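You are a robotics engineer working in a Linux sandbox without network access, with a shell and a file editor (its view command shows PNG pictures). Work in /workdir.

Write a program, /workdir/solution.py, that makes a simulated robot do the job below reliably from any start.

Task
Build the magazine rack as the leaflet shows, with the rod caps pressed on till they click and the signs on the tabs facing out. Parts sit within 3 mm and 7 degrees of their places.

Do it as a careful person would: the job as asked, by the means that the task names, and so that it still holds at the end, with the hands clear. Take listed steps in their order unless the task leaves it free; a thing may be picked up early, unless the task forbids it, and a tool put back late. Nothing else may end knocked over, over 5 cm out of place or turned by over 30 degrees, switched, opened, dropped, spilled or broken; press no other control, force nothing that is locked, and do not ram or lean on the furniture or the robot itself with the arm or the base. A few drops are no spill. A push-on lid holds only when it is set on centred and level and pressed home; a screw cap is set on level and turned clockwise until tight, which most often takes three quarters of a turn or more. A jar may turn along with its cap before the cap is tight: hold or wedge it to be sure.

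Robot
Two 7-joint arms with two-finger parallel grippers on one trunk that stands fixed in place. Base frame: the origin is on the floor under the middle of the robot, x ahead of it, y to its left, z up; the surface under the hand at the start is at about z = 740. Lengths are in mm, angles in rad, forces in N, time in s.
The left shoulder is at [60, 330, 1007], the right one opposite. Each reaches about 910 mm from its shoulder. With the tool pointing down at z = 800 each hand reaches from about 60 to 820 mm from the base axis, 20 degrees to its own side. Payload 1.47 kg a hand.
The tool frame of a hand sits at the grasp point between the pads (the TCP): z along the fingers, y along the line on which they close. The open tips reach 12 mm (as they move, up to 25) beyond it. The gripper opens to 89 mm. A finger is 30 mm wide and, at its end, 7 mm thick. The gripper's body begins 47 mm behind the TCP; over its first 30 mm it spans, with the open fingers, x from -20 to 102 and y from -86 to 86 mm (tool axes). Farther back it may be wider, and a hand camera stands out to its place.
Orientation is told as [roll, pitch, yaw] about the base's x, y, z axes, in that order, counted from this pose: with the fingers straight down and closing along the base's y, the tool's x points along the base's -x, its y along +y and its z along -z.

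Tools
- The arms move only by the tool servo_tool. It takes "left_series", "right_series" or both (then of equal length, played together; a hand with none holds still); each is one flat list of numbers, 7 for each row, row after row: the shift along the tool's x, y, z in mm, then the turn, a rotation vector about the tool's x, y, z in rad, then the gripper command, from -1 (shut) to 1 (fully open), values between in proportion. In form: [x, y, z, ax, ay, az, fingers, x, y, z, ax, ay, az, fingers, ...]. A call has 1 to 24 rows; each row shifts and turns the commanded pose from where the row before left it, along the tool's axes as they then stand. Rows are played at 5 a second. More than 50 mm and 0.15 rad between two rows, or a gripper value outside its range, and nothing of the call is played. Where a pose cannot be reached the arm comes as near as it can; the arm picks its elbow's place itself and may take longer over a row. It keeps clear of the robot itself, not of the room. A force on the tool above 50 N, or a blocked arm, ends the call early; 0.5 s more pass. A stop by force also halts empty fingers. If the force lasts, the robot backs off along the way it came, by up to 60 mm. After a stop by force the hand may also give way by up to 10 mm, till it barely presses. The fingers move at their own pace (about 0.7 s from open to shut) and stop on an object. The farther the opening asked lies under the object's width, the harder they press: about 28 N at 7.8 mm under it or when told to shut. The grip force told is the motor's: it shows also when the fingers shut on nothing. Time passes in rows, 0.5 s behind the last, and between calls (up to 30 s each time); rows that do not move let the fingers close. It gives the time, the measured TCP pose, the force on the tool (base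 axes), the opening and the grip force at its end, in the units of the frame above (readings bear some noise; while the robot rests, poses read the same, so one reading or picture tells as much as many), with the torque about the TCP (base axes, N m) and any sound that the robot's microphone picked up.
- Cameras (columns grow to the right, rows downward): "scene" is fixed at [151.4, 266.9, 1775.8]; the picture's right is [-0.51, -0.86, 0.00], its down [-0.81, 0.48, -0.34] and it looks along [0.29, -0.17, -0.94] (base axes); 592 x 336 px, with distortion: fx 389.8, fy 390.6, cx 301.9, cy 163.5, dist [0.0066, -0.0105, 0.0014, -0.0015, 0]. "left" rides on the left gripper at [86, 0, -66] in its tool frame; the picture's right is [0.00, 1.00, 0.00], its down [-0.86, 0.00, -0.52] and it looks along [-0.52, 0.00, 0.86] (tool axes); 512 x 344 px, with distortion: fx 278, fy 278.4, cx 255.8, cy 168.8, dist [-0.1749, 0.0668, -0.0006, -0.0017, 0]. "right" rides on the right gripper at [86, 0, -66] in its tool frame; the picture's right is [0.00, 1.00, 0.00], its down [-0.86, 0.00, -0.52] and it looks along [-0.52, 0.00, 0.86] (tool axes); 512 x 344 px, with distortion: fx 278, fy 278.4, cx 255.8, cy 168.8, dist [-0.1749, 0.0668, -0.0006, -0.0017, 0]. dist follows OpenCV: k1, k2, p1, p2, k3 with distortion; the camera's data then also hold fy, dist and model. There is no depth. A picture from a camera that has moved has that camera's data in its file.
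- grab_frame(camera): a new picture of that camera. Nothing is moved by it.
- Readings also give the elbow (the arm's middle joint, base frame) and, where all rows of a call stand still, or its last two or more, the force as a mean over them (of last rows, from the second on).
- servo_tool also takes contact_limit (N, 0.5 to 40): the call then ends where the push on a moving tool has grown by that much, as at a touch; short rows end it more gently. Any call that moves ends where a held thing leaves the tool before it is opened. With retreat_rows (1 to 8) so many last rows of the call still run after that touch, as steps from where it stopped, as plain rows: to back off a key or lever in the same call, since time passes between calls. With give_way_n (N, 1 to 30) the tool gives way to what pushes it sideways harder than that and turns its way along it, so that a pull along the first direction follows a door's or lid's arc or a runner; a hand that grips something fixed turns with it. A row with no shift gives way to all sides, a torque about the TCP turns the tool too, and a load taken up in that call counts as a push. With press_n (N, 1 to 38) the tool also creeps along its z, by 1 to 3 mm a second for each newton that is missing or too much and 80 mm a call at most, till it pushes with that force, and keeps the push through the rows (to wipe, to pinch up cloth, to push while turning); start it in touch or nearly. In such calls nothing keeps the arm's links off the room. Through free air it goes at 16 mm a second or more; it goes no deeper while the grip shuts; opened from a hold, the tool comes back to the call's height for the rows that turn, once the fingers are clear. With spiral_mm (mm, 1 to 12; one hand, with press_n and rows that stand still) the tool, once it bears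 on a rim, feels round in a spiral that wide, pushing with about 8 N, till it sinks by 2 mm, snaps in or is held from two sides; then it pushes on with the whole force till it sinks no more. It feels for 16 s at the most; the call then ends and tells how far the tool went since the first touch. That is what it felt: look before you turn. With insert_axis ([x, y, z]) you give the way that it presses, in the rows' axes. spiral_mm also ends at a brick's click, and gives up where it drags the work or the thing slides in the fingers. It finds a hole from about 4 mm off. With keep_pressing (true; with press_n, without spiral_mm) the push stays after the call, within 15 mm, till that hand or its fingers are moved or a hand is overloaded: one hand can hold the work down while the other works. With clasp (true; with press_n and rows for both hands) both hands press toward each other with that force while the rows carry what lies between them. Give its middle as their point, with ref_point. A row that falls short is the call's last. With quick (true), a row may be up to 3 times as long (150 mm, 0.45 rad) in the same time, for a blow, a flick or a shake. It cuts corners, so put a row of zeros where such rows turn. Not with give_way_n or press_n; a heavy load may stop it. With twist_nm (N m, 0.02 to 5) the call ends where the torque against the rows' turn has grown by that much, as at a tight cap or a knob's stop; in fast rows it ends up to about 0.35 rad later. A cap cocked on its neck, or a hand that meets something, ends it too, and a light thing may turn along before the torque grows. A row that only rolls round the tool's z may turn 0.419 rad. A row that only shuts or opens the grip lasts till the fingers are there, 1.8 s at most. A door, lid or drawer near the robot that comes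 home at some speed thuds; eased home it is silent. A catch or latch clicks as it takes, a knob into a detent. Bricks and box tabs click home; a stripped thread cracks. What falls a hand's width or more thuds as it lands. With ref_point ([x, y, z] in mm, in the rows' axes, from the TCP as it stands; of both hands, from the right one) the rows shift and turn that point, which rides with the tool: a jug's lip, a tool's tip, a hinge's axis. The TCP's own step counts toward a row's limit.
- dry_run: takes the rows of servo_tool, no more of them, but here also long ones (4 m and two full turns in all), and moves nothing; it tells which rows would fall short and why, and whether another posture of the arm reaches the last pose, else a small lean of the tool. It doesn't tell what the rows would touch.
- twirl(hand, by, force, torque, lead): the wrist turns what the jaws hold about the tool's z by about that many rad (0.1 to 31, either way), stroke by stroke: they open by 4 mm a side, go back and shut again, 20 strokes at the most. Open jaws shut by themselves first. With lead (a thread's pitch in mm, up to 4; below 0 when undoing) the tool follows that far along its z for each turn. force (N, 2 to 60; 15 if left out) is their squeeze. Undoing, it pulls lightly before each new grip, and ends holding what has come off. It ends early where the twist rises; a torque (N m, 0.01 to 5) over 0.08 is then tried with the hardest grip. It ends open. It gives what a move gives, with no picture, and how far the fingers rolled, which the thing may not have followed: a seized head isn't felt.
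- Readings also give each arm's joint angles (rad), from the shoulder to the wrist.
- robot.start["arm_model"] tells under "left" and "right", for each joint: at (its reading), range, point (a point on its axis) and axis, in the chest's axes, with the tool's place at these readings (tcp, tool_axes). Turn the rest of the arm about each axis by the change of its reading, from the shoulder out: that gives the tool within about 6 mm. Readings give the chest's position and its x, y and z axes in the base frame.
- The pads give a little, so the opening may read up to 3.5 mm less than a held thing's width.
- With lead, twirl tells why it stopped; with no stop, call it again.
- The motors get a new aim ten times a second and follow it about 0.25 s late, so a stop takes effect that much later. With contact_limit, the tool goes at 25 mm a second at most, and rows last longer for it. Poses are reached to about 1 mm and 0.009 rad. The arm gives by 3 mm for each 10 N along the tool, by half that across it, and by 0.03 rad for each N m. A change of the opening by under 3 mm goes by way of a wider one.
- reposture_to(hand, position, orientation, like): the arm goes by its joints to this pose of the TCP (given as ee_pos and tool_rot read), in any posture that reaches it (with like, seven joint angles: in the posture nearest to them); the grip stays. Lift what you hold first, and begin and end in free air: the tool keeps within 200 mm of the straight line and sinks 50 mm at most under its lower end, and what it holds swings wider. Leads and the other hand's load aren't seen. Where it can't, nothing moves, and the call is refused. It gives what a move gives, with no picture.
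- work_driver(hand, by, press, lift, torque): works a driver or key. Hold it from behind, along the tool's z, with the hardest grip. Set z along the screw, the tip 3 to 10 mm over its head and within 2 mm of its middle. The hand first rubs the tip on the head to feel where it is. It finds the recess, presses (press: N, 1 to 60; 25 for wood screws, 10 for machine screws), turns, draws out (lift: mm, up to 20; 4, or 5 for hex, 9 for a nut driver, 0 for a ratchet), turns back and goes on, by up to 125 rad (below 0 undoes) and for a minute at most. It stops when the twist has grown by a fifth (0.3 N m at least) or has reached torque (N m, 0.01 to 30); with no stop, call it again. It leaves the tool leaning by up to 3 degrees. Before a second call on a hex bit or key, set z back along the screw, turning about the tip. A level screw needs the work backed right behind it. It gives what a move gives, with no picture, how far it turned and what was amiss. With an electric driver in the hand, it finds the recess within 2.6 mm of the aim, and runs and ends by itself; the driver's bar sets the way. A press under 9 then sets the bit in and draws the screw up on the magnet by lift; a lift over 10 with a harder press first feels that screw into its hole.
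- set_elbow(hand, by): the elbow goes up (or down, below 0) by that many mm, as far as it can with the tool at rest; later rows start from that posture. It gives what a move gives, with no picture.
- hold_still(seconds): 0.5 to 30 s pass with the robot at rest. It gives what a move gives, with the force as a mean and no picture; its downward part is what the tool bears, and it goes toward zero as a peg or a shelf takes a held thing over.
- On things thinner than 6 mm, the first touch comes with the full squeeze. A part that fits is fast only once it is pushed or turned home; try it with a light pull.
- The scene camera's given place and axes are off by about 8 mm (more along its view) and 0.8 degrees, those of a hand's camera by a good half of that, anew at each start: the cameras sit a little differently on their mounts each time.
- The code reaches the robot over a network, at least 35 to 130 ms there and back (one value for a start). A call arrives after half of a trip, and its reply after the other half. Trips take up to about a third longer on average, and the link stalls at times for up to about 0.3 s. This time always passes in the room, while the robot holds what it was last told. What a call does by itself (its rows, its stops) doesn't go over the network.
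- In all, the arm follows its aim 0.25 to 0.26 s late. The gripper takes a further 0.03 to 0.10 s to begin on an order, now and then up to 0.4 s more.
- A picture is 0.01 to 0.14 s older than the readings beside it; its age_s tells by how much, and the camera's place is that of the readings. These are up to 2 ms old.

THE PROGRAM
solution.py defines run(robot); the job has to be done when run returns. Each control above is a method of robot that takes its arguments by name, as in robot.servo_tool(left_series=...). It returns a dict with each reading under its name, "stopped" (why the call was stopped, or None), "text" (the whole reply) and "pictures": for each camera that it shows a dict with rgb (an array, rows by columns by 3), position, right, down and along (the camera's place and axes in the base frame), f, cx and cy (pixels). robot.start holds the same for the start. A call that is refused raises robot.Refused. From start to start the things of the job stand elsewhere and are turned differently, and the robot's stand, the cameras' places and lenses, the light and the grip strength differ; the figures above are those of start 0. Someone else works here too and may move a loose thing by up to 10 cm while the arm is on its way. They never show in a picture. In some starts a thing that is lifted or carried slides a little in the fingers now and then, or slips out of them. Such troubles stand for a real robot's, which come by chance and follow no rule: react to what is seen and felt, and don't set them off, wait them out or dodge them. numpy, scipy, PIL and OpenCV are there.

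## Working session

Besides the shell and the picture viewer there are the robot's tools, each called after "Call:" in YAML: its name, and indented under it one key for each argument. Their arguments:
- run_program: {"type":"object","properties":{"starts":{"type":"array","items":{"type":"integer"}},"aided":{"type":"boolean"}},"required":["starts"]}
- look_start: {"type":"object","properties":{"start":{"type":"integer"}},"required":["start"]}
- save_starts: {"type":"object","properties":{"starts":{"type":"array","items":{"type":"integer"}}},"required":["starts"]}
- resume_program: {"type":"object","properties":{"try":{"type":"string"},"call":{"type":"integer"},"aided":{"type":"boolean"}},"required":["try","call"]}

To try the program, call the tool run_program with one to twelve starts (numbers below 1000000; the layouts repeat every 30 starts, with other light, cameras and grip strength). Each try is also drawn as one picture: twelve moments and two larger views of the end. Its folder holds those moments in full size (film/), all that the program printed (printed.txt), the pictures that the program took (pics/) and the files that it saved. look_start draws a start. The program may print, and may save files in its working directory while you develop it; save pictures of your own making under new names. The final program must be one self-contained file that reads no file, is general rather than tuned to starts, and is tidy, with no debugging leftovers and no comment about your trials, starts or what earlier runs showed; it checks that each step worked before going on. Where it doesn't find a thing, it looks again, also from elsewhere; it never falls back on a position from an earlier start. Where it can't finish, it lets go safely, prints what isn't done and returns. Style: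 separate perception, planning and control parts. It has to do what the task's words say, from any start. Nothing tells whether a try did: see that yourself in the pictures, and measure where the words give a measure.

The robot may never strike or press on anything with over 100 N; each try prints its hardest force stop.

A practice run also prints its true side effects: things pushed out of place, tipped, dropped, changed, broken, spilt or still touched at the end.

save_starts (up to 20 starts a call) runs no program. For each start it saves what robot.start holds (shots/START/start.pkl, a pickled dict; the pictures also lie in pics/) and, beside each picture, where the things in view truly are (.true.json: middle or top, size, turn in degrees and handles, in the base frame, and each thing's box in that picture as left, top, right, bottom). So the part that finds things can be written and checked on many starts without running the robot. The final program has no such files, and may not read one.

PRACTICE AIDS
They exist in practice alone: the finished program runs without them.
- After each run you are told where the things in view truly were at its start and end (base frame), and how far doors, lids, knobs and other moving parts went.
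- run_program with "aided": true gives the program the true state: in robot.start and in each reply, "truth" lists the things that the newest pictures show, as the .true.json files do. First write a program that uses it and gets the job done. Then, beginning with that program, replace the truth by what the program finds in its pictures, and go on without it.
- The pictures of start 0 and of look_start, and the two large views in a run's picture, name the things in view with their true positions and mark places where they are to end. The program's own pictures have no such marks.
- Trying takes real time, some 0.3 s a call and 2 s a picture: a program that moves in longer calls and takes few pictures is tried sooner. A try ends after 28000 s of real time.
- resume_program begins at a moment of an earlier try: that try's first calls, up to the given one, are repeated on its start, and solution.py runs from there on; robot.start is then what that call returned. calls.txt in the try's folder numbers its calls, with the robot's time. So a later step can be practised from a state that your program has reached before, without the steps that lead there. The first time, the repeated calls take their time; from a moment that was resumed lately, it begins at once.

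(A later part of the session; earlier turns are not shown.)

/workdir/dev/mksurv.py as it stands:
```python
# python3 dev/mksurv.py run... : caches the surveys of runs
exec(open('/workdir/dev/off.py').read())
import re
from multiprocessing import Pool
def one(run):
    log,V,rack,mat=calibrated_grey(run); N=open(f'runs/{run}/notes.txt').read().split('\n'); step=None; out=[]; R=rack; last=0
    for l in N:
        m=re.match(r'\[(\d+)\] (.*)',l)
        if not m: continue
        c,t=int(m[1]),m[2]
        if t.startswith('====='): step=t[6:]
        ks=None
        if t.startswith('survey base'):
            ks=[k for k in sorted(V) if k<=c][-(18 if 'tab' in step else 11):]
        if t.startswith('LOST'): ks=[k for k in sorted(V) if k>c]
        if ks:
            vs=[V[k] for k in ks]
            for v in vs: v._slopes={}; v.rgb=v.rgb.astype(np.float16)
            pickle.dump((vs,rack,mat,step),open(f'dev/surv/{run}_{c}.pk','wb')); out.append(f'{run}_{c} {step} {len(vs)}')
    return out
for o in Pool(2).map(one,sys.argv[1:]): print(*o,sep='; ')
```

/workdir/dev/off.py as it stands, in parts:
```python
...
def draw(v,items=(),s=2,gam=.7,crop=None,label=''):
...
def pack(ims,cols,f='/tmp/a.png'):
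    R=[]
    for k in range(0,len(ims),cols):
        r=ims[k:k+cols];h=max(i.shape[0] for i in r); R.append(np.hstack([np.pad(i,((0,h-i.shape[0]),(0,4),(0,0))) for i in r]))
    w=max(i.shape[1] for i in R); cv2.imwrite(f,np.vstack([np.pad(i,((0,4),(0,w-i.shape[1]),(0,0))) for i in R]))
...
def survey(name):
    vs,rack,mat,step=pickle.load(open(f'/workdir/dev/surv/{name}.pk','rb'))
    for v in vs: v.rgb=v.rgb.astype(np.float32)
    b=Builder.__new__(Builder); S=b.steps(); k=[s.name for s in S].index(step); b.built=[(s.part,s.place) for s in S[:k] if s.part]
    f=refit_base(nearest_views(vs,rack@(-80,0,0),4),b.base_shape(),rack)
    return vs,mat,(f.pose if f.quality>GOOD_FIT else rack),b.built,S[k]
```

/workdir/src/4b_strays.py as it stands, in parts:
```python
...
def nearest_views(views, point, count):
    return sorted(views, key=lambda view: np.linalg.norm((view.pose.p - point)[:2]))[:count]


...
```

```bash
cd /workdir && (python3 -W ignore dev/mksurv.py 047_start4 047_start20 > /tmp/mk.txt 2>&1 &) ; cat src/5b_rescue.py
```

```text
# ---------------------------------------------------------------------------------------------
# Planning: getting back a part that is out of its place
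# ---------------------------------------------------------------------------------------------

STANDOFF = 45.0                    # from so far a hand comes along its fingers
SHOVE_RUN_UP = 9.0                 # the fingers come down so far before an edge that they are to push
FREE_HEIGHT = 175.0                # nothing stands higher over the base
ARM_LENGTH = 635.0                 # from the shoulder to the wrist, which lies
WRIST_BACK, WRIST_ASIDE = 247.0, 76.0      # so far behind the TCP and beside the tool's axis
RETREATS = {"left": tool_at((400, 600, TABLE_Z + 340), 180), "right": tool_at((450, -600, TABLE_Z + 340), 90)}
SURVEYS = {side: [viewpoint((-30, y, 0), 380, 180, 70) if k % 2 else viewpoint((-40, y, 0), 400, 180, 90)
                  for k, y in enumerate(ys)]
           for side, ys in (("left", range(420, -61, -80)), ("right", range(-140, -381, -80)))}
FRONT_SURVEY = [viewpoint((-125, y, 0), 320, 0, 72) for y in range(-350, 71, 70)]


def balls(low, high, radius):
    """Balls (x, y, z, radius) that fill a box."""
    centres = filled(np.add(low, radius), np.subtract(high, radius), 1.3 * radius)
    return np.c_[centres, np.full(len(centres), radius)]


@cache
def hand_balls(gap):
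    """The fingers, the gripper's body, its camera and the wrist, in the tool's frame."""
    tip, half = tip_reach(gap), gap / 2
    finger = np.concatenate([balls((-15.5, half, tip - 16), (15.5, half + 6.5, tip), 3.25),
                             balls((-15.5, half, tip - 46), (15.5, half + 12.5, tip - 12), 6.25),
                             balls((-18, half, tip - 66), (18, half + 28, tip - 42), 11),
                             balls((-18, half, tip - 90), (18, half + 50, tip - 58), 14)])
    return np.concatenate([finger, finger * (1, -1, 1, 1),
                           balls((-31, -55, -160), (38, 55, -43), 15), balls((-60, -22, -127), (-20, 22, -80), 14),
                           balls((25, -25, -133), (113, 25, -55), 16), balls((-62, -62, -400), (62, 62, -160), 62)])


def hand_at(tool, gap):
    hand = hand_balls(round(gap))
    return np.c_[tool @ hand[:, :3], hand[:, 3]]


def attitude_of(side, tool):
    """A tool's tilt from the vertical, its heading as the wrist must count it, and the wrist's turn."""
    axis = tool.axes[:, 2]
    tilt = unit(np.cross(axis, UP)) * np.arccos(np.clip(-axis[2], -1, 1))
    heading = Pose(axes=rotation(-tilt) @ tool.axes @ FINGERS_DOWN.axes).yaw
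    dx, dy, _ = tool.p - 200 * axis - SHOULDERS[side]
    azimuth = np.degrees(np.arctan2(dy, dx))
    wrist = (heading - azimuth) % 360
    return tilt, azimuth + wrist, wrist - 180


def wrist_allows(side, tool):
    return abs(attitude_of(side, tool)[2]) < 160


def within_reach(side, tool):
    """A pose, drawn level toward the shoulder if the arm is too short for it."""
    for _ in range(40):
        wrist = tool @ Pose((0, 0, -WRIST_BACK))
        x, y, z = wrist.inv() @ SHOULDERS[side]
        if np.hypot(np.hypot(x, y) - WRIST_ASIDE, z) < ARM_LENGTH:
            break
        tool = tool.shifted(5 * unit((SHOULDERS[side] - wrist.p) * (1, 1, 0)))
    return tool


def high_way(side, start, end, load, floor):
    """Poses up from the start and on to over the end, with the hand and the points of its load above a floor."""
    first, last = (np.r_[tool.p, *attitude_of(side, tool)[:2]] for tool in (start, end))
    way = []
    for values in np.linspace(first, last, 9):
        tool = Pose(values[:3], rotation(values[3:6])) @ tool_at((0, 0, 0), values[6])
        hand = hand_at(tool, 40)
        lowest = np.r_[hand[:, 2] - hand[:, 3], (tool @ load)[:, 2]].min()
        way.append(tool.shifted(max(0.0, floor - lowest) * UP))
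    rise = between(start, way[0], 1 + int(distance(start, way[0]) / 60))
    return [within_reach(side, tool) for tool in rise + way[1:-1]] + way[-1:]


class Pick(NamedTuple):
    """A way to take a part: the tool in the part's frame as it comes and once it has shut."""
    tool: Pose
    grasp: Pose
    width: float
    opening: float
    cost: float = 0.0
    grounded: bool = False         # whether the finger tips go down to what the part lies on
    scoop: float = 0.0             # the angle (rad) at which the fingers come to a board,
    depth: float = 0.0             # and how far it is to reach in between them

    def admits(self, gap):
        """Whether fingers that have shut to this gap can have the part, and nothing else, between them."""
        wedged = (self.width + (self.depth + 8) * np.sin(self.scoop)) / np.cos(self.scoop)
        return self.width - PAD_GIVE < gap < min(wedged + 4, self.opening - 2)

    def depth_at(self, gap):
        """How far a scooped board does reach in, by the gap at which it has wedged the fingers."""
        return ((gap + PAD_GIVE) * np.cos(self.scoop) - self.width) / np.sin(self.scoop)


def usual_picks(part):
    """The usual grasp, also higher up or less open. A tab may be taken from farther in front."""
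    swivels = product((0, 8, 16), (0, 4)) if part.plate is TAB else [(0, 0)]
    for symmetry, lift, opening, (swivel, aside) in product(part.symmetries, (0, 3, 6),
                                                            (part.opening, part.width + 7), swivels):
        grasp = symmetry @ part.grasp @ at(aside, 0, tip_reach(0), pitch=-swivel) @ at(z=-tip_reach(0) - lift)
        yield Pick(grasp, grasp, part.width, opening, (lift + swivel + aside) / 6 + (opening < part.opening) - 1)


@cache
def rim_picks(plate, scoops=(0, -12, 12, -25, 25, -38, 38, -50, 50), bites=(BOARD_DEPTH, 13.5, 8), plays=(8, 3)):
    """Pads on both faces of a board. One that lies flat is scooped: the fingers come at an angle to it."""
    spots = [spot for x in (0, -45, 45, -80, 80, -112, 112) for spot in ((x, plate.top_at(x), 0), (x, 0, 180))]
    spots += [(side * plate.length / 2, z, side * 90) for side in (-1, 1) for z in (25, 45, 65, 85, 105)]
    half, picks = plate.thickness / 2, []
    for (x, z, inward), flip in product(spots, (180, 0)):
        lever = np.hypot(x, z - plate.height / 2)
        for slant in (0, -25, 25, -50, 50) + (-60, 60, -70, 70) * (abs(inward) == 90):
            rim = at(x, 0, z, pitch=inward + slant) @ tool_at((0, 0, 0), flip)
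            askew, square = abs(np.sin(np.radians(slant))), np.cos(np.radians(slant))
            for scoop, bite, play in product(np.radians(scoops), bites, plays):
                sine, cosine, depth = abs(np.sin(scoop)), np.cos(scoop), (bite - 12 * askew) / square
                near = half * cosine + play + 15 * askew / square * sine
                far = (half + play + (depth + 15 * askew / square) * sine) / cosine
                shift = (0, np.sign(scoop) * (far - near) / 2, depth - tip_reach(near + far))
                cost = 3 * abs(scoop) + (BOARD_DEPTH - bite) / 5 + abs(slant) / 40 + (8 - play) / 4 + lever / 80
                if near + far < 70 and (sine < 0.5 or depth > 9 and askew < 0.5):
                    picks.append(Pick(rim.nudged((0, 0, 0, scoop, 0, 0)) @ Pose(shift),
                                      rim @ Pose((0, 0, depth - tip_reach(0))), plate.thickness, near + far, cost,
                                      scoop=abs(scoop), depth=depth))
    return picks


def flat_picks(plate):
    """Pads on two opposite edges of a small plate that lies flat, with a corner of each down to the ground."""
    for face, turn, corner, lean, flip in product((0, 180), (0, 90, 180, 270), (-6, 5, 15), (0, 15, 30), (0, 180)):
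        width = plate.height if turn % 180 else plate.length
        flat = at(z=plate.height / 2, yaw=face) @ at(roll=-90) @ at(yaw=turn + 90)
        pads = flat @ at(corner, 0, 0.6 - plate.thickness / 2, pitch=lean) @ at(x=-15)
        grasp = pads @ pinch((0, 0, 0), flip, 0, width, 0)
        yield Pick(grasp, grasp, width, width + 13, lean / 10 + (corner != 15) / 2, grounded=True)


def picks_of(part):
    return [*usual_picks(part), *(rim_picks(part.plate) if part.is_board else flat_picks(TAB) if part.plate else ())]


def hoisting(part, pose, tool, pick):
    """The tool's way up that turns a board, if it lies low, into line with the fingers while its foot stays put."""
    aligned = tool @ pick.grasp.inv()
    turn = rotvec_of(aligned.axes @ pose.axes.T)
    arm = tool @ (0, 0, tip_reach(0)) - pose @ part.core[(aligned @ part.core)[:, 2].argmin()]
    arc = [tool.shifted(rotation(share * turn) @ arm - arm) for share in np.linspace(0.2, 1, 5)]
    return arc if pick.scoop and abs(pose.axes[2, 1]) > 0.7 and arc[-1].p[2] > tool.p[2] + 20 else []


def swings_free(scene, part, pose, pick):
    """Whether a scooped board can turn into line with the fingers without meeting another."""
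    tool = pose @ pick.tool
    core = [tool, *hoisting(part, pose, tool, pick)][-1] @ pick.grasp.inv() @ part.core[::7]
    return all(abs(giving_way(plate, place, core)) < 0.06 for plate, place in scene.boards if place is not pose)


def as_picked(part, pick):
    """The part as it is held after a pick. A board may have turned far between the pads."""
    return part._replace(grasp=pick.grasp, width=pick.width, opening=pick.opening,
                         turns=span(45, 1.5), play=(2, 1.5, 2, 1, 1, 1))


def usual_hold(part, grasp):
    """The part's pose in the tool's frame if the grasp is much like its usual one, else None."""
    for symmetry in part.symmetries:
        usual = symmetry @ part.grasp
        step = usual.step_to(grasp)
        if distance(usual, grasp) < 16 and (np.abs(step[3:]) < (0.1, 0.3 if part.plate is TAB else 0.1, 0.1)).all():
            return grasp.inv() @ symmetry
    return None


def hands_apart(first, second, margin):
    """Whether two hands can hold a part at once, both from above."""
    if not 35 < angle_between(first.grasp.axes[:, 2], second.grasp.axes[:, 2]) < 160:
        return False
    one, other = (np.r_[hand_at(pick.grasp, pick.opening), hand_at(pick.grasp, pick.width)] for pick in (first, second))
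    return (distance_matrix(one[:, :3], other[:, :3]) - one[:, 3:] - other[:, 3]).min() > margin


def final_takes(part, pick):
    """The usual grasps in which the other hand can take a part over."""
    grasps = [symmetry @ part.grasp @ at(z=-2 if part.is_board else -4) for symmetry in part.symmetries]
    takes = [Pick(grasp, grasp, part.width, 40 if part.is_board else 46) for grasp in grasps]
    return [take for take in takes if part.plate and hands_apart(pick, take, 12 if part.is_board else 5)]


def passing_takes(part, pick):
    """The grasps in which the other hand can take a board over so as to give it back in the usual one."""
    def awkwardness(take):
        angles = [angle_between(take.grasp.axes[:, 2], other.axes[:, 2]) for other in (pick.grasp, part.grasp)]
        return take.cost + sum(abs(angle - 70) for angle in angles) / 30

    takes = sorted(rim_picks(part.plate, (0,), (BOARD_DEPTH + 2,), (17,)) if part.is_board else (), key=awkwardness)
    return islice((take for take in takes if hands_apart(pick, take, 12) and final_takes(part, take)), 6)


def meeting_place(left_grasp, right_grasp, point, yaw):
    """The pose of a part that both hands hold from above, each from its own side."""
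    left, right = left_grasp.axes[:, 2], right_grasp.axes[:, 2]
    y, z = unit(right - left), -unit(left + right)
    return at(*point, yaw=yaw) @ Pose((left_grasp.p + right_grasp.p) / 2, np.c_[np.cross(y, z), y, z]).inv()


def room_to_come(scene, tool, gap):
    """The least room that a hand has on its way down and then along its fingers, to take one part alone."""
    before = tool @ Pose((0, 0, -STANDOFF))
    room = np.inf
    for pose in chain((tool @ Pose((0, 0, -back)) for back in (3, 12, 26)),
                      (before.shifted(height * UP) for height in range(0, 150, 20))):
        room = min(room, scene.clearance(hand_at(pose, gap)))
        if room < 1:
            return 0
    return room if scene.count_between(tool, gap) < 2 else 0


def passing_cost(part, pick, side, worker):
    """What it takes to get a part from this grasp into the worker's usual one."""
    if side == worker:
        return 0 if usual_hold(part, pick.grasp) else 3 if part.is_board else 9
    return 1.5 if final_takes(part, pick) else np.inf if part.is_board else 9


def ranked_picks(scene, part, poses, worker):
    """The ways to take a stray part, as (side of the hand, the part's pose, pick); the easiest come first."""
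    queue = []
    for pose, pick in product(poses, picks_of(part)):
        tilt = np.arccos(np.clip(-pose.axes[2] @ pick.tool.axes[:, 2], -1, 1))
        if tilt < 1.4:
            heappush(queue, (pick.cost + 1.3 * tilt + tilt ** 2, len(queue), "", pose, pick))
    while queue:
        cost, number, side, pose, pick = heappop(queue)
        if side:
            note('   option', round(cost, 1))
            yield side, pose, pick
            continue
        room = room_to_come(scene, pose @ pick.tool, pick.opening)
        if room > 1 and (not pick.scoop or swings_free(scene, part, pose, pick)):
            for side in SHOULDERS:
                strain = (attitude_of(side, pose @ pick.tool)[2] / 140) ** 4
                extra = max(0.0, 5 - room) / 2 + strain + passing_cost(part, pick, side, worker)
                if wrist_allows(side, pose @ pick.tool) and extra < np.inf:
                    heappush(queue, (cost + extra, number, side, pose, pick))


def shove_starts(pose, spots, way):
    """Poses of the shut fingers before the spots of a board's edge; with a lean, their tips lead."""
    heading = np.degrees(np.arctan2(way[1], way[0]))
    depth = 1.2 if abs(pose.axes[2, 1]) > 0.9 else 8
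    return [at(*(pose @ spot), yaw=heading) @ at(-SHOVE_RUN_UP - 8, aside, pitch=-lean) @ pinch((0, 0, 0), turn, 0, 0, depth)
            for lean, spot, aside, turn in product((0, 25), spots, (0, -10, 10), (90, -90))]


def shoves(scene, part, pose):
    """The ways to push a board along by an edge, as (its shift, the tool's free ways); the shortest come first."""
    plate, others = part.plate, scene.changed(pose)
    edges = [((-side, 0, 0), [(side * plate.length / 2, 0, z) for z in (65, 45, 85, 105)]) for side in (1, -1)]
    edges += [(UP, [(0, 0, 0)]), (-UP, [(0, 0, plate.height)])]
    for length, (inward, spots) in product((40, 60, 85), edges):
        way = unit(pose.axes @ inward * (1, 1, 0))
        shift, run = length * way, (length + SHOVE_RUN_UP) * way
        if abs(pose.axes[2] @ inward) < 0.3 and others.has_room_for(pose.shifted(shift) @ part.core[::7]):
            yield shift, [(start, start.shifted(run)) for start in shove_starts(pose, spots, way)
                          if room_to_come(scene, start @ at(z=2), 0) > 1 and
                          all(room_to_come(others, start.shifted(share * run), 0) > 1 for share in (0.3, 0.6, 1))]


def is_near(tool, others, shift, turn):
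    return any(distance(tool, other) < shift and np.abs(tool.axes - other.axes).max() < turn for other in others)
```

```bash
cd /workdir && sed -n 290,530p src/7_steps.py
```

```text
                    break
        hand.feel(hand.aim @ at(z=-STANDOFF), limit=10, step=5)

    def pick_up(self, hand, part, pose, pick):
        """Takes a stray part and lifts it free. Tells whether it is held."""
        tool = pose @ pick.tool
        hand.opening = pick.opening
        if self.approach(hand, tool) and self.shut_on(hand, tool, pick):
            held = at(z=hand.pose.step_to(tool)[2]) @ pick.grasp.inv()
            if arc := hoisting(part, pose, hand.aim, pick):
                held = self.hoist(hand, pick, arc)
            for lift in (30, 45, 45, 45):
                if pick.admits(hand.gap) and (lift == 30 or not hand.holds(pick)):
                    stopped = hand.feel(within_reach(hand.side, hand.aim.shifted(lift * UP)), limit=15, step=5)
                    note('pick lifted', round(lift), stopped, hand.gap, hand.reading('wrist_force'), hand.reading('torque'))
            if hand.holds(pick):
                hand.load = Load(as_picked(part, pick), held)
                return True
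            if pick.admits(hand.gap):
                hand.feel(tool, limit=5, step=5)
        hand.open_to(pick.opening)
        hand.feel(hand.aim @ at(z=-STANDOFF), limit=10, step=5)
        return False

    def shut_on(self, hand, tool, pick):
        """Feels the last of the way to a stray part and grips it, lightly at first. Tells whether it is there."""
        met = hand.feel(tool @ at(z=5 * pick.grounded), limit=4, step=2)
        note('pick in', met, P6(tool.inv() @ hand.pose), hand.reading('wrist_force'))
        if distance(hand.pose, tool) > 12:
            return False
        if pick.grounded and met:
            hand.go(hand.aim @ at(z=hand.aim.step_to(hand.pose)[2] - 0.8))
        for opening in (pick.width + 4, pick.width - 5):
            hand.open_to(opening, rest=3)
        if pick.admits(hand.gap):
            hand.open_to(0)
        note('pick shut', hand.gap, hand.reading('wrist_force'))
        return pick.admits(hand.gap)

    def hoist(self, hand, pick, arc):
        """Raises a scooped board on its foot and reaches down over it to the full depth. Gives how it is held."""
        depth = np.clip(pick.depth_at(hand.gap), 0, pick.depth)
        for tool in arc:
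            if hand.feel(within_reach(hand.side, tool), limit=15, step=5):
                break
        note('hoisted', round(depth, 1), hand.gap, hand.reading('wrist_force'), hand.reading('torque'))
        if hand.holds(pick) and depth < BOARD_DEPTH - 4:
            hand.open_to(pick.width + 4)
            hand.go(hand.aim @ at(z=BOARD_DEPTH - depth), step=20)
            hand.open_to(0)
            depth = BOARD_DEPTH
        return at(z=pick.depth - depth) @ pick.grasp.inv()

    def pass_on(self, hand, worker, part):
        """Brings a part from hand to hand into the worker's usual grasp, and tells so, or else lays it down."""
        for _ in range(6):
            if hand is worker and usual_hold(part, hand.load.held.inv()):
                load = self.fetched.get(part.name) or Load(part, None)
                load.held, hand.load = usual_hold(part, hand.load.held.inv()), load
                self.learn_sign(hand)
                return True
            pick = hand.load.pick
            meeting = self.plan_meeting(hand, passing_takes(part, pick) if hand is worker else final_takes(part, pick))
            if not meeting:
                break
            if self.hand_over(hand, part, *meeting):
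                hand = self.other(hand)
        self.lay_down(hand)
        return False

    def plan_meeting(self, giver, takes):
        """The first of the takes for which both hands can meet, and the giver's way there."""
        taker, held = self.other(giver), giver.load.held
        point = (400, self.rack.p[1] - 200, self.rack.p[2] + 310)
        for take, yaw in product(takes, (0, -25, 25, -50, 50)):
            grasps = {giver.side: held.inv(), taker.side: take.grasp}
            way = self.way_for(giver, meeting_place(grasps["left"], grasps["right"], point, yaw) @ held.inv())
            tool = way[-1] @ held @ take.grasp
            if wrist_allows(giver.side, way[-1]) and wrist_allows(taker.side, tool):
                if giver.reaches(way) and taker.reaches([*self.way_for(taker, tool @ at(z=-160)), tool]):
                    note('handover', giver.side, yaw, P6(take.grasp @ FINGERS_DOWN), P6(way[-1] @ FINGERS_DOWN), P6(tool @ FINGERS_DOWN))
                    return take, way
        return None

    def look_across(self, taker, tool):
        """Before it takes a board over, a hand looks from one side at how that lies in the other's fingers."""
        for turn in (90, -90):
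            way = self.way_for(taker, tool @ at(z=-160, yaw=turn) @ at(x=110))
            if wrist_allows(taker.side, way[-1]) and taker.reaches(way):
                taker.go(*way, rest=2)
                self.measure_load(self.other(taker), taker.look())
                return

    def hand_over(self, giver, part, take, way):
        """Tells whether the other hand has taken the load over."""
        taker, load = self.other(giver), giver.load
        giver.go(*way, step=30, rest=2)
        taker.opening = take.opening
        planned = giver.load_pose @ take.grasp
        if part.is_board:
            self.look_across(taker, planned)
        tool = giver.load_pose @ take.grasp
        if not (is_near(tool, [planned], 40, 0.2) and hands_apart(load.pick, take, 4)):
            note('turned too far')
            self.retreat(taker)
            return False
        taker.go(*self.way_for(taker, tool @ at(z=-160)), tool @ at(z=-80))
        taker.close_in(tool @ at(z=-32), -tool.axes[:, 2], (24, 12))
        met = taker.feel(tool, limit=4, step=3)
        taker.open_to(0, rest=4)
        note('taken', met, P6(tool.inv() @ taker.pose), taker.gap, taker.reading('wrist_force'), taker.reading('torque'))
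        leaver, opening = taker, take.opening
        if taker.holds(take):
            taker.load = Load(as_picked(part, take), taker.pose.inv() @ tool @ take.grasp.inv())
            leaver, opening, giver.load = giver, load.part.width + 16, None
        leaver.open_to(opening, rest=4)
        leaver.go(leaver.aim @ at(z=-80), step=15)
        self.retreat(leaver)
        return leaver is giver

    def lay_down(self, hand):
        """Sets the load down on the free spot, with its top toward the robot as far as the wrist allows."""
        upright = min((tool_at((0, 0, 0), yaw) for yaw in (180, 135, 225, 100, 260)),
                      key=lambda tool: round((tool @ hand.load.held).axes[0, 2], 1))
        points = upright @ hand.load_points()
        over = upright.shifted(self.spot + 8 * UP - (*points[:, :2].mean(0), points[:, 2].min()))
        hand.go(*(within_reach(hand.side, tool) for tool in self.way_for(hand, over)), step=30)
        if not hand.feel(over.shifted(25 * UP), limit=3, step=8):
            hand.feel(over.shifted(-10 * UP), limit=3, step=2)
        self.release(hand, hand.load.part.opening)


# ---------------------------------------------------------------------------------------------
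# The job, step by step
# ---------------------------------------------------------------------------------------------

class Step(NamedTuple):
    name: str
    action: Callable
    part: Part = None              # the part that it adds to the rack,
    place: Pose = None             # its place there,
    finish: Callable = None        # and what is left to do once it is in that place


class Builder(Retriever):
    """Does the leaflet's steps."""

    # Steps 2, 3 and 6: flat parts into slots --------------------------------------------------

    def dip_corner(self, hand, plate, slot, unsure):
        """Feels for the slot with a lower corner of the tilted plate. Gives where across it went in, if it did.

        A stop on the rim tells the corner's true height, which corrects its place along the unsure direction.
        """
        def corner():
            return slot.inv() @ hand.load_pose @ (-plate.length / 2, 0, 0)

        misses = []
        for _ in range(8):
            across = next_try(misses)
            over, dipped = (hand.bringing(tilted_in(slot, plate, plate.inset, across, lift, plate.tilt))
                            for lift in (DIP + 2.5, 0))
            hand.close_in(over, UP, () if misses else (8, 4))
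            blocked = hand.feel(dipped, limit=3, step=0.7)
            note('peck', round(across, 2), blocked, corner().round(2), hand.reading('wrist_force'))
            if not blocked or corner()[2] < 1.7 - DIP:
                return across
            error = corner()[2] + PRESSED_IN
            if abs(error) > 2.5:
                break
            if not misses:
                hand.load.held = hand.pose.inv() @ hand.load_pose.shifted(-error * unsure / unsure[2])
            misses.append(corner()[1])
        return None

    def enter_slot(self, hand, plate, slot, unsure=UP):
        """Dips one corner into the slot, slides it to the slot's end and lowers the other. Tells whether it is in."""
        across = self.dip_corner(hand, plate, slot, unsure)
        if across is None:
            return False
        wall = hand.feel(hand.bringing(tilted_in(slot, plate, -2, across, 0, plate.tilt)), limit=3, step=0.7)
        inset = (slot.inv() @ hand.aim @ hand.load.held @ (-plate.length / 2, 0, DIP))[0] + plate.length / 2
        note('wall', wall, round(inset, 2), hand.reading('wrist_force'))
        lift = -1 - plate.last_tilt / 3.5
        for slack in (0, 0.6):
            hand.feel(hand.bringing(tilted_in(slot, plate, inset + slack, across, lift, plate.last_tilt)), limit=6, step=1.2)
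            note('level', P6(slot.inv() @ hand.load_pose), hand.reading('wrist_force'), hand.reading('torque'))
            if (slot.inv() @ hand.load_pose @ (plate.length / 2, 0, 0))[2] > -1.4:
                return False
        return True

    def inspect_board(self):
        """Shows the carried board to the right camera."""
        hand = self.left
        shown = hand.bringing(self.rack @ INSPECTION)
        hand.go(hand.aim.shifted(UP * (shown.p[2] - hand.aim.p[2])), shown, step=30, rest=2)
        view = self.look_from(self.right, INSPECTOR)
        self.follow_base(self.right, view)
        seen = self.measure_load(hand, view)
        hand.load.held = squared_by_pads(hand.load.part, hand.load.held)
        return seen

    def grip_afresh(self, hand, plate, place):
        """Stands a board that has slid in the fingers on the base and grips it again."""
        hand.go(hand.bringing(place @ at(z=10)))
        if hand.feel(hand.bringing(place @ at(z=-8)), limit=4, step=1.5):
            hand.open_to(plate.thickness + 4, rest=4)
            hand.feel(place @ hand.load.part.grasp, limit=6, step=4)
            hand.open_to(0)
            hand.load.held = squared_by_pads(hand.load.part, hand.pose.inv() @ place)
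            note('afresh', P6(hand.load.part.grasp @ hand.load.held), hand.gap)
        hand.go(hand.aim.shifted(25 * UP), step=10)

    def set_board(self, part, index):
        hand, plate = self.left, part.plate
        self.travel(self.right, self.rack @ INSPECTOR)
        self.fetch(hand, part)
        for _ in range(4):
            if not self.inspect_board():
                continue
            slot = self.rack @ board_slot(index)
            hand.go(*(hand.bringing(slot @ at(z=height)) for height in (DIVIDER.height + 5, 25)), step=30)
            if abs(plate.height - (hand.load.held.inv() @ (0, 0, tip_reach(0)))[2] - BOARD_DEPTH) > DEPTH_SLACK:
                self.grip_afresh(hand, plate, slot @ at(y=-10))
            if self.enter_slot(hand, plate, slot):
                hand.feel(hand.aim.shifted(-12 * UP), limit=10, step=1.2)
                note('seated', P6(slot.inv() @ hand.load_pose), hand.reading('wrist_force'), hand.reading('torque'))
                if (slot.inv() @ hand.load_pose).p[2] < 2.7 - SLOT_DEPTH:
                    self.release(hand, part.opening)
                    return
        raise Trouble(f"the {part.name} does not go into its slot")

    def choose_tab_hand(self):
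        """The tabs are set from the robot's side, by the arm that has more room there."""
        self.park(self.left)
        self.park(self.right)
        self.tab_hand = self.left if self.rack.p[1] < 135 else self.right
        if self.tab_hand is self.left:
            self.right.go(tool_at((450, -600, TABLE_Z + 340), 90))
        self.tab_hand.swing_to(self.rack @ tool_at((-60, -150, 310), 0))
```

```bash
cd /workdir && cat src/6_control.py; cat dev/tb.py; cat /tmp/mk.txt
```

```text
# ---------------------------------------------------------------------------------------------
# Control: the hands
# ---------------------------------------------------------------------------------------------

MAX_ROWS = 24
LOW_ELBOW = 1180.0


class Link:
    """The robot, with its hands, its newest readings and the sounds that it has heard."""

    def __init__(self, robot):
        self.robot = robot
        self.readings = dict(robot.start)
        self.sounds = ""
        self.hands = Hand(self, "left"), Hand(self, "right")

    def call(self, tool, **arguments):
        try:
            reply = getattr(self.robot, tool)(**arguments)
        except self.robot.Refused as refusal:
            raise Trouble(f"the robot refused {tool}: {refusal}") from refusal
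        self.readings.update(reply)
        self.sounds += str(reply.get("heard") or "")
        return reply

    def play(self, moves, **options):
        """Runs one hand or both through poses, one to a row. Tells why they were stopped, if they were."""
        for first in range(0, max(map(len, moves.values())), MAX_ROWS):
            ways = {hand: [hand.aim, *stations[first:first + MAX_ROWS]] for hand, stations in moves.items()}
            series = {f"{hand.side}_series": hand.rows(way) for hand, way in ways.items()}
            stopped = self.call("servo_tool", **series, **options)["stopped"]
            if not stopped and any(distance(hand.pose, way[-1]) > 15 for hand, way in ways.items()):
                stopped = "out of reach"
            for hand, way in ways.items():
                hand.aim = nearest_on(way, hand.pose) if stopped else way[-1]
            for hand in self.hands:
                hand.check_load(stopped)
            if stopped:
                return stopped
        return None

    def together(self, targets, rows, **options):
        """Moves both hands at once, each in a straight line."""
        return self.play({hand: between(hand.aim, target, rows) for hand, target in targets.items()}, **options)


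def nearest_on(way, tool):
    """The commanded pose after a stop: it lies on the rows' line, as far along as the tool got."""
    behind = way[0].shifted(10 * unit(way[0].p - way[1].p))
    line = [pose for a, b in zip([behind, *way], way) for pose in between(a, b, int(10 * distance(a, b)) + 5)]
    nearest = min(line, key=lambda pose: distance(pose, tool))
    return nearest if distance(nearest, tool) < 4 else tool


class Load:
    """A part between the fingers."""

    def __init__(self, part, held, home=None):
        self.part = part
        self.held = held           # its pose in the tool's frame
        self.home = home           # where it stood in its holder, if it came from there
        self.sign = None           # the pattern on it, if it is a tab

    @property
    def pick(self):
        return Pick(self.held.inv(), self.held.inv(), self.part.width, self.part.width + 16)


class Hand:
    """One arm with its gripper and camera."""

    def __init__(self, link, side):
        self.link, self.side = link, side
        self.camera = Camera()
        self.aim = self.pose
        self.opening = FULL_GAP
        self.load = None

    def reading(self, name):
        return self.link.readings[f"{self.side}_{name}"]

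    @property
    def pose(self):
        return at(*self.reading("ee_pos"), *np.degrees(self.reading("tool_rot"))) @ FINGERS_DOWN

    @property
    def gap(self):
        return self.reading("finger_gap")

    def holds(self, part):
        return -PAD_GIVE < self.gap - part.width < 2

    def check_load(self, stopped):
        told = f"({self.side} hand): the held thing left" in (stopped or "")
        if self.load and not self.opening and (told or not self.holds(self.load.part)):
            part, self.load = self.load.part, None
            self.open_to(part.opening)
            self.open_to(part.opening)
            raise Lost(f"the {part.name} has left the fingers")

    @property
    def load_pose(self):
        return self.pose @ self.load.held

    def bringing(self, place):
        """The tool's pose that brings the load to a place."""
        return place @ self.load.held.inv()

    def look(self):
        picture = self.link.call("grab_frame", camera=self.side)["pictures"][self.side]
        return View(picture, self.camera, self.pose, self.gap)

    def rows(self, way):
        grip = 2 * self.opening / FULL_GAP - 1
        return [float(value) for a, b in zip(way, way[1:]) for value in (*a.step_to(b), grip)]

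    def _stations(self, waypoints, step, most=np.inf):
        stations = []
        for start, end in zip((self.aim, *waypoints), waypoints):
            turn = np.linalg.norm(start.step_to(end)[3:])
            count = max(distance(start, end) / step, turn / min(0.14, step / 150))
            stations += between(start, end, int(min(most, np.ceil(count - 1e-3))))
        return stations or [self.aim]

    def reaches(self, waypoints):
        reply = self.link.call("dry_run", **{f"{self.side}_series": self.rows([self.aim, *waypoints])})
        return "every row is in reach" in reply["text"]

    def go(self, *waypoints, step=40, rest=0):
        """Moves through free air in straight lines, by `step` mm a row.

        The tool scatters about its commanded pose, so each arrival corrects only a share of what it is off.
        """
        stopped = self.link.play({self: self._stations(waypoints, step) + [waypoints[-1]] * rest})
        if stopped:
            raise Trouble(f"the {self.side} hand did not get through: {stopped}")
        self.aim = self.aim.nudged(0.35 * self.aim.step_to(self.pose))

    def close_in(self, target, way, distances):
        """Goes to a pose in stages, from a direction, to arrive more exactly."""
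        for apart in (*distances, 0):
            self.go(target.shifted(apart * np.asarray(way)), step=20)

    def feel(self, target, limit, step, **options):
        """Moves until the push on the hand has grown by the limit. Tells whether it met something."""
        return bool(self.link.play({self: self._stations([target], step, MAX_ROWS)}, contact_limit=limit, **options))

    def load_points(self):
        """Some points of the load, in the tool's frame."""
        return self.load.held @ self.load.part.core[::11] if self.load else np.zeros((0, 3))

    def open_to(self, opening, rest=2):
        self.opening = opening
        self.link.play({self: [self.aim] * rest})

    def raise_elbow(self):
        if self.reading("elbow")[2] < LOW_ELBOW:
            self.link.call("set_elbow", hand=self.side, by=200)

    def swing_to(self, target):
        """Goes to a pose by the joints and takes a posture with the elbow up."""
        angles = Rotation.from_matrix(target.axes @ FINGERS_DOWN.axes).as_euler("xyz")
        reply = self.link.call("reposture_to", hand=self.side, position=target.p.tolist(),
                               orientation=angles.tolist(), like=upright_posture(self.side, target))
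        self.aim = self.pose
        if reply["stopped"]:
            raise Trouble(f"the {self.side} arm was stopped: {reply['stopped']}")


# first stray board only: rank of the winner among the proposals and its scores
exec(open('/workdir/dev/off.py').read())
from multiprocessing import Pool
def one(name):
    global note
    out=[]; note=lambda *a: out.append(a) if a[0]=='   stray' else 0
    vs,mat,rack,built,step=survey(name); t=time.time()
    seen=[(p,leaning(vs,p,rack@pl).pose) for p,pl in built]+list(boards_in_forks(vs,mat))
    if sum(p is step.part for p,_ in seen)>=step.part.count: return name+' -'
    f=find_stray_board(vs,Scene(mat,rack,seen),step.part)
    if not f.pose: return name+' none'
    P=P6(mat.inv()@f.pose); hits=[k for k,o in enumerate(out) if np.abs(o[1]-P).max()<2.5]
    other=max([np.sqrt(o[2]*o[3])*o[4]**2 for o in out if o[5] and np.abs(o[1]-P).max()>12],default=0)
    return f'{name} {P.round().astype(int).tolist()} q{f.quality:.2f} {np.array(out[hits[-1]][2:5])} rank {hits[0]} other {other:.2f} {time.time()-t:.0f}s'
names=[os.path.basename(f)[:-3] for n in sys.argv[1:] for f in sorted(glob.glob(f'dev/surv/{n}.pk'))]
for t in Pool(2).imap(one,names,1): print(t,flush=True)
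```

```bash
cd /workdir && cat dev/off.py; sleep 20; cat /tmp/mk.txt; ls dev/surv | tr '\n' ' '; grep -n "" runs/047_start20/trace.txt | sed -n 392,408p | cut -c1-260
```

```text
# offline helpers
import glob,pickle,sys,time,os
exec(''.join(open(f).read() for f in sorted(glob.glob('/workdir/src/[1-9]*.py'))))
np.set_printoptions(precision=2,suppress=True,linewidth=200)
def P6(p): return np.r_[p.p,Rotation.from_matrix(p.axes).as_euler('xyz',degrees=True)].round(2)
def oldview(f,cam,h):
    p=pickle.load(open(f,'rb'));r=p['read']
    return View(p,cam,at(*r[h+'_ee_pos'],*np.degrees(r[h+'_tool_rot']))@FINGERS_DOWN,r[h+'_finger_gap'])
def draw(v,items=(),s=2,gam=.7,crop=None,label=''):
    im=(255*(np.clip(v.rgb,0,255)/255)**gam).astype(np.uint8)[...,::-1].copy(); im[v.free==0,0]=90
    im=cv2.resize(im,None,fx=s,fy=s,interpolation=cv2.INTER_CUBIC);allp=[]
    for k,(sh,po) in enumerate(items):
        px=v.project(sh.placed(po,v).points);allp.append(px)
        for u in ((px+.5)*s-.5): cv2.circle(im,(int(u[0]*16),int(u[1]*16)),12,[(0,255,0),(255,255,0),(255,0,255)][k%3],-1,cv2.LINE_AA,4)
    if crop and allp:
        a=np.concatenate(allp);lo=np.maximum(a.min(0)-crop,0)*s;hi=(a.max(0)+crop)*s; im=im[int(lo[1]):int(hi[1]),int(lo[0]):int(hi[0])].copy()
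    if im.size==0: im=np.zeros((20,20,3),np.uint8)
    cv2.putText(im,str(label),(2,12),0,.45,(0,255,255))
    return im
def pack(ims,cols,f='/tmp/a.png'):
    R=[]
    for k in range(0,len(ims),cols):
        r=ims[k:k+cols];h=max(i.shape[0] for i in r); R.append(np.hstack([np.pad(i,((0,h-i.shape[0]),(0,4),(0,0))) for i in r]))
    w=max(i.shape[1] for i in R); cv2.imwrite(f,np.vstack([np.pad(i,((0,4),(0,w-i.shape[1]),(0,0))) for i in R]))
def load(run):
    """views by call number"""
    log=pickle.load(open(f'/workdir/runs/{run}/log.pk','rb')); cams={'left':Camera(),'right':Camera()}; rd={}; V={}
    for i,(n,k,r) in enumerate(log):
        if isinstance(r,str): continue
        rd.update(r)
        if n=='grab_frame' and k['camera']!='scene':
            h=k['camera']; V[i]=View(r['pictures'][h],cams[h],at(*rd[h+'_ee_pos'],*np.degrees(rd[h+'_tool_rot']))@FINGERS_DOWN,rd[h+'_finger_gap']); V[i].side=h; V[i].gap=rd[h+'_finger_gap']
    for v in V.values(): v.update()
    return log,V
def note(*a): print(*a)

def calibrated(run):
    log,V=load(run); ks=sorted(V)[:10]; vs=[V[k] for k in ks]
    rack=calibrate(vs,find_base(vs[0]).pose).pose
    for v in V.values(): v.update(); v.free=v._free_of_fingers(v.gap)
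    return log,V,rack
ALLB={**{k:DIVIDER for k in (-1,0,1)},**{k:END_BOARD for k in (-2,2)}}
def calibrated_grey(run):
    log,V,rack=calibrated(run); mat=rack@at(z=-20); ks=sorted(V)
    for side in ('left','right'):
        vs=[V[k] for k in ks[:10] if V[k].side==side]; g=grey_of_mat(vs,mat)
        for k in ks[10:]:
            if V[k].side==side: V[k].rgb=(V[k].rgb/g).astype(np.float32); V[k]._slopes={}
    return log,V,rack,mat
def survey(name):
    vs,rack,mat,step=pickle.load(open(f'/workdir/dev/surv/{name}.pk','rb'))
    for v in vs: v.rgb=v.rgb.astype(np.float32)
    b=Builder.__new__(Builder); S=b.steps(); k=[s.name for s in S].index(step); b.built=[(s.part,s.place) for s in S[:k] if s.part]
    f=refit_base(nearest_views(vs,rack@(-80,0,0),4),b.base_shape(),rack)
    return vs,mat,(f.pose if f.quality>GOOD_FIT else rack),b.built,S[k]
047_start4_85 divider 1 11; 047_start4_196 divider 2 11; 047_start4_257 divider 2 11; 047_start4_294 divider 2 11; 047_start4_331 divider 2 11
047_start20_82 divider 1 11; 047_start20_219 divider 3 11; 047_start20_342 end board 1 11; 047_start20_379 end board 1 11; 047_start20_440 end board 1 11; 047_start20_477 end board 1 11
031_start0_50.pk 031_start0_50.stock 031_start10_157.pk 031_start1_74.pk 031_start2_158.pk 031_start3_126.pk 031_start4_43.pk 031_start6_74.pk 031_start7_72.pk 032_start0_160.pk 032_start0_160.stock 032_start0_208.pk 032_start0_78.pk 032_start2_126.pk 032_start2_174.pk 032_start2_222.pk 032_start2_266.pk 032_start2_307.pk 032_start2_346.pk 032_start2_384.pk 032_start2_422.pk 032_start2_78.pk 032_start3_126.pk 032_start3_164.pk 032_start3_260.pk 032_start3_78.pk 032_start6_135.pk 032_start6_172.pk 032_start6_280.pk 032_start6_323.pk 032_start6_366.pk 032_start6_409.pk 032_start6_452.pk 032_start6_71.pk 033_start0_220.pk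 033_start0_316.pk 033_start0_407.pk 033_start0_466.pk 033_start0_518.pk 033_start0_570.pk 033_start0_622.pk 033_start2_228.pk 033_start2_290.pk 033_start3_223.pk 033_start3_282.pk 033_start3_341.pk 033_start3_394.pk 033_start4_102.pk 033_start4_128.pk 033_start4_154.pk 035_start29_172.pk 035_start29_231.pk 035_start29_286.pk 035_start29_374.pk 035_start29_439.pk 035_start29_489.pk 035_start29_536.pk 035_start29_586.pk 035_start29_655.pk 035_start29_729.pk 035_start29_792.pk 035_start4_192.pk 035_start4_192.stock 035_start4_229.pk 035_start4_266.pk 035_start4_85.pk 035_start5_165.pk 035_start5_261.pk 035_start5_320.pk 035_start5_434.pk 035_start5_504.pk 035_start5_541.pk 035_start5_579.pk 035_start5_80.pk 036_start41_175.pk 036_start41_261.pk 036_start41_317.pk 036_start43_1004.pk 036_start43_185.pk 036_start43_267.pk 036_start43_368.pk 036_start43_405.pk 036_start43_497.pk 036_start43_615.pk 036_start43_83.pk 036_start43_83.stock 044_start43_156.pk 044_start43_193.pk 044_start43_263.pk 044_start43_332.pk 044_start43_403.pk 044_start43_473.pk 044_start43_543.pk 044_start43_614.pk 044_start43_686.pk 044_start43_83.pk 047_start20_219.pk 047_start20_342.pk 047_start20_379.pk 047_start20_440.pk 047_start20_477.pk 047_start20_82.pk 047_start4_196.pk 047_start4_257.pk 047_start4_294.pk 047_start4_331.pk 047_start4_85.pk 392:392 servo  t667.9 r n2 [405.1, 290.4, 788.5] [ 40.4  -3.4 -89. ] F[-1.8, 0.1, 1.8] T[0.04, -0.55, 0.06] g20.4 e1121
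393:393 servo {'contact_limit': 15} t670.6 r n8 [408.4, 292.2, 828.0] [ 40.1  -3.5 -89. ] F[-0.4, 1.1, 1.3] T[-0.02, -0.41, -0.01] g15.6 e1138
394:394 servo {'contact_limit': 15} t673.0 r n8 [418.6, 295.7, 865.9] [ 40.2  -3.6 -89. ] F[-0.5, -0.3, 1.4] T[-0.02, -0.36, 0.01] g12.7 e1148
395:395 servo {'contact_limit': 15} t675.4 r n8 [435.1, 297.4, 901.7] [ 39.9  -3.5 -89. ] F[-1.7, 0.6, 0.7] T[0.01, -0.22, 0.03] g10.1 e1151
396:396 servo {'contact_limit': 15} t677.6 r n8 [456.9, 300.9, 935.0] [ 39.7  -3.6 -89.1] F[-0.1, -0.1, -1.0] T[0.0, -0.21, 0.04] g7.9 e1142
397:397 servo {'contact_limit': 15} t679.9 r n8 [485.4, 301.9, 963.9] [ 39.6  -3.5 -89. ] F[-0.1, -0.7, 0.5] T[-0.01, -0.05, -0.02] g6.0 e1129
398:398 servo  t680.9 r n2 [485.3, 302.0, 963.8] [ 39.6  -3.5 -89. ] F[-1.1, 0.8, -0.3] T[0.02, -0.01, -0.03] g10.1 e1126
399:399 servo  t681.7 r n1 [490.4, 302.5, 959.4] [ 39.6  -3.4 -89. ] F[-0.8, 0.9, 1.1] T[-0.05, 0.06, 0.02] g10.1 e1121
400:400 servo  t683.0 r n2 [490.4, 302.1, 958.3] [ 39.6  -3.5 -89. ] F[-0.3, -0.2, -0.2] T[-0.01, -0.01, 0.01] g0.0 e1121
401:401 servo  t684.4 r n2 [490.4, 302.1, 958.3] [ 39.6  -3.5 -89. ] F[0.0, -0.7, -0.5] T[0.02, 0.0, 0.02] g42.8 e1121
402:402 servo {'contact_limit': 10} t686.8 r n9 [461.5, 304.8, 992.1] [ 39.6  -3.5 -89. ] F[-0.2, 0.5, -0.6] T[-0.01, -0.02, 0.04] g42.8 e1140
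403:403 servo  t692.2 r n24 [450.7, -598.3, 1083.5] [ 0.3  0.  89.8] F[0.3, 0.0, -0.1] T[-0.03, -0.02, -0.03] g42.8 e1266
404:404 servo  t694.5 l n8 [433.6, 579.6, 1067.3] [ -0.2  31.3 179.9] F[0.7, -0.8, -0.3] T[0.04, -0.07, -0.01] g88.7 e1171
405:405 set_e {'by': 200} t696.4 l n0 [433.6, 579.6, 1067.3] [ -0.1  31.3 180. ] F[0.3, -0.3, 0.0] T[0.01, 0.02, -0.01] g88.7 e1294 left hand out of reach, approached as far as the arm can: row 1
406:406 dry_r  every row is in reach
407:407 servo  t698.0 l n4 [473.5, 615.9, 1067.8] [ -0.1  31.3 180. ] F[-0.9, -0.2, -0.9] T[-0.01, 0.0, 0.0] g88.7 e1303
408:408 grab_ {'camera': 'left'}
```

```bash
cd /workdir && grep -n "hoisted\|pick \|strays\|shove" runs/047_start20/notes.txt | cut -c1-220; grep -h "hoisted" -B3 -A2 runs/04[0-7]*/notes.txt | grep "hoisted\|pick [lr]" | cut -c1-200
```

```text
52:[82] strays [('divider', [10.57, 112.95, -0.13, 0.03, 0.12, 0.11])]
54:[84] pick left grasp [  0.   0. 130.   0.   0. 180.] open 22 scoop 0 axis [-0.  0. -1.] at [ 11. 113. 130.]
55:[92] pick in False [ 0.01 -0.15 -0.25  0.08  0.    0.32] [0.4, -0.1, -0.1]
56:[95] pick shut 6.1 [1.0, -0.5, -0.5]
57:[96] pick lifted 30 False 6.1 [0.2, 0.4, -1.0] [0.0, -0.02, 0.02]
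146:[219] strays [('divider', [11.59, -46.61, 32.67, 89.86, 4.56, 2.82])]
157:[225] pick right grasp [-130.    0.   85.    0.  -90.    0.] open 40 scoop 38 axis [ 0.74  0.04 -0.68] at [-106. -137.   53.]
158:[233] pick in False [ 0.48  1.09  0.39 -0.05  0.03 -0.16] [0.5, -0.2, 0.4]
159:[236] pick shut 19.9 [-0.8, 0.2, 2.1]
160:[241] hoisted 19.5 6.2 [-0.8, -0.6, 0.9] [-0.03, -0.14, -0.01]
161:[242] pick lifted 30 False 6.2 [0.6, 0.1, -1.6] [-0.03, 0.17, -0.01]
236:[342] strays []
286:[379] strays [('end board', [14.15, 46.1, 26.82, -93.56, 0.43, 0.74])]
288:[381] pick right grasp [-136.    0.   85. -180.   90.    0.] open 43 scoop 50 axis [ 0.64 -0.04 -0.77] at [-110.  130.   38.]
289:[389] pick in False [ 0.03  0.79  0.12 -0.25  0.08  0.18] [0.6, -1.2, 0.5]
290:[392] pick shut 20.4 [-1.8, 0.1, 1.8]
291:[397] hoisted 12.2 6.0 [-0.1, -0.7, 0.5] [-0.01, -0.05, -0.02]
341:[440] strays []
387:[477] strays []
[433] pick left after 18 grasp [  0.   0. -12. 180.   0. 180.] open 43 axis [-0.   -0.64 -0.77] at [  5. 302.  35.]
[446] hoisted 3.9 6.0 [0.0, 0.1, -1.4] [0.04, -0.03, 0.06]
[450] pick lifted 30 False 6.5 [-0.8, -0.7, -1.5] [0.03, 0.0, 0.01]
[265] pick right after 2 grasp [-139.    0.   72.    0.  -65.    0.] open 41 axis [ 0.71  0.24 -0.66] at [-125.  136.   39.]
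[279] hoisted 9.3 6.0 [-0.8, 0.0, -1.7] [0.04, 0.14, -0.03]
[283] pick lifted 30 False 6.4 [0.0, -0.8, -2.3] [0.05, 0.14, -0.03]
[325] pick right grasp [-130.    0.   45.    0.  -90.    0.] open 21 scoop 25 axis [ 0.91  0.05 -0.42] at [-112. -128.   30.]
[342] hoisted 13.3 5.9 [-0.6, -0.1, -0.8] [0.06, 0.0, 0.0]
[346] pick lifted 30 False 6.2 [-0.1, -0.4, -0.7] [0.05, 0.06, 0.03]
[225] pick right grasp [-130.    0.   85.    0.  -90.    0.] open 40 scoop 38 axis [ 0.74  0.04 -0.68] at [-106. -137.   53.]
[241] hoisted 19.5 6.2 [-0.8, -0.6, 0.9] [-0.03, -0.14, -0.01]
[242] pick lifted 30 False 6.2 [0.6, 0.1, -1.6] [-0.03, 0.17, -0.01]
[381] pick right grasp [-136.    0.   85. -180.   90.    0.] open 43 scoop 50 axis [ 0.64 -0.04 -0.77] at [-110.  130.   38.]
[397] hoisted 12.2 6.0 [-0.1, -0.7, 0.5] [-0.01, -0.05, -0.02]
[87] pick right grasp [-130.    0.   85. -180.   90.    0.] open 40 scoop 38 axis [ 0.79  0.09 -0.61] at [-111.  121.   45.]
[103] hoisted 19.5 6.3 [0.3, 0.2, 0.6] [-0.02, -0.22, 0.06]
[104] pick lifted 30 False 6.3 [-0.3, 0.5, -1.5] [0.03, 0.13, -0.03]
```

```bash
cd /workdir && python3 -W ignore dev/tb.py 047_start4_257 047_start4_294 047_start20_342 047_start20_379 047_start20_440 047_start20_477
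```

```text
047_start4_257 [12, -2, 18, -20, -1, 0] q0.26 [0.58 0.14 0.89] rank 1 other 0.22 29s
047_start4_294 [12, -1, 17, -20, 0, 0] q0.31 [0.65 0.23 0.9 ] rank 1 other 0.26 27s
047_start20_342 [12, 206, 15, 85, 0, 1] q0.41 [0.4  0.42 0.99] rank 0 other 0.23 24s
047_start20_379 [12, 205, 16, 85, 1, 1] q0.44 [0.41 0.5  0.99] rank 0 other 0.36 27s
047_start20_440 [25, -28, 24, 3, -1, 0] q0.33 [0.27 0.39 1.  ] rank 11 other 0.31 25s
047_start20_477 [1, 215, 23, 6, -1, 0] q0.32 [0.24 0.44 1.  ] rank 14 other 0.33 23s
```

```bash
cd /workdir && cat > /tmp/v.py <<'E'
exec(open('/workdir/dev/off.py').read())
note=lambda *a:0
ims=[]
for name,pt in (('047_start4_257',(-39,250,30)),('047_start20_440',(70,126,30))):
    vs,mat,rack,built,step=survey(name)
    for v in nearest_views(vs,mat@np.array(pt,float),3): ims.append(draw(v,s=1,gam=.6,label=name))
pack(ims,3)
E
python3 -W ignore /tmp/v.py
```

```text
(no output)
```

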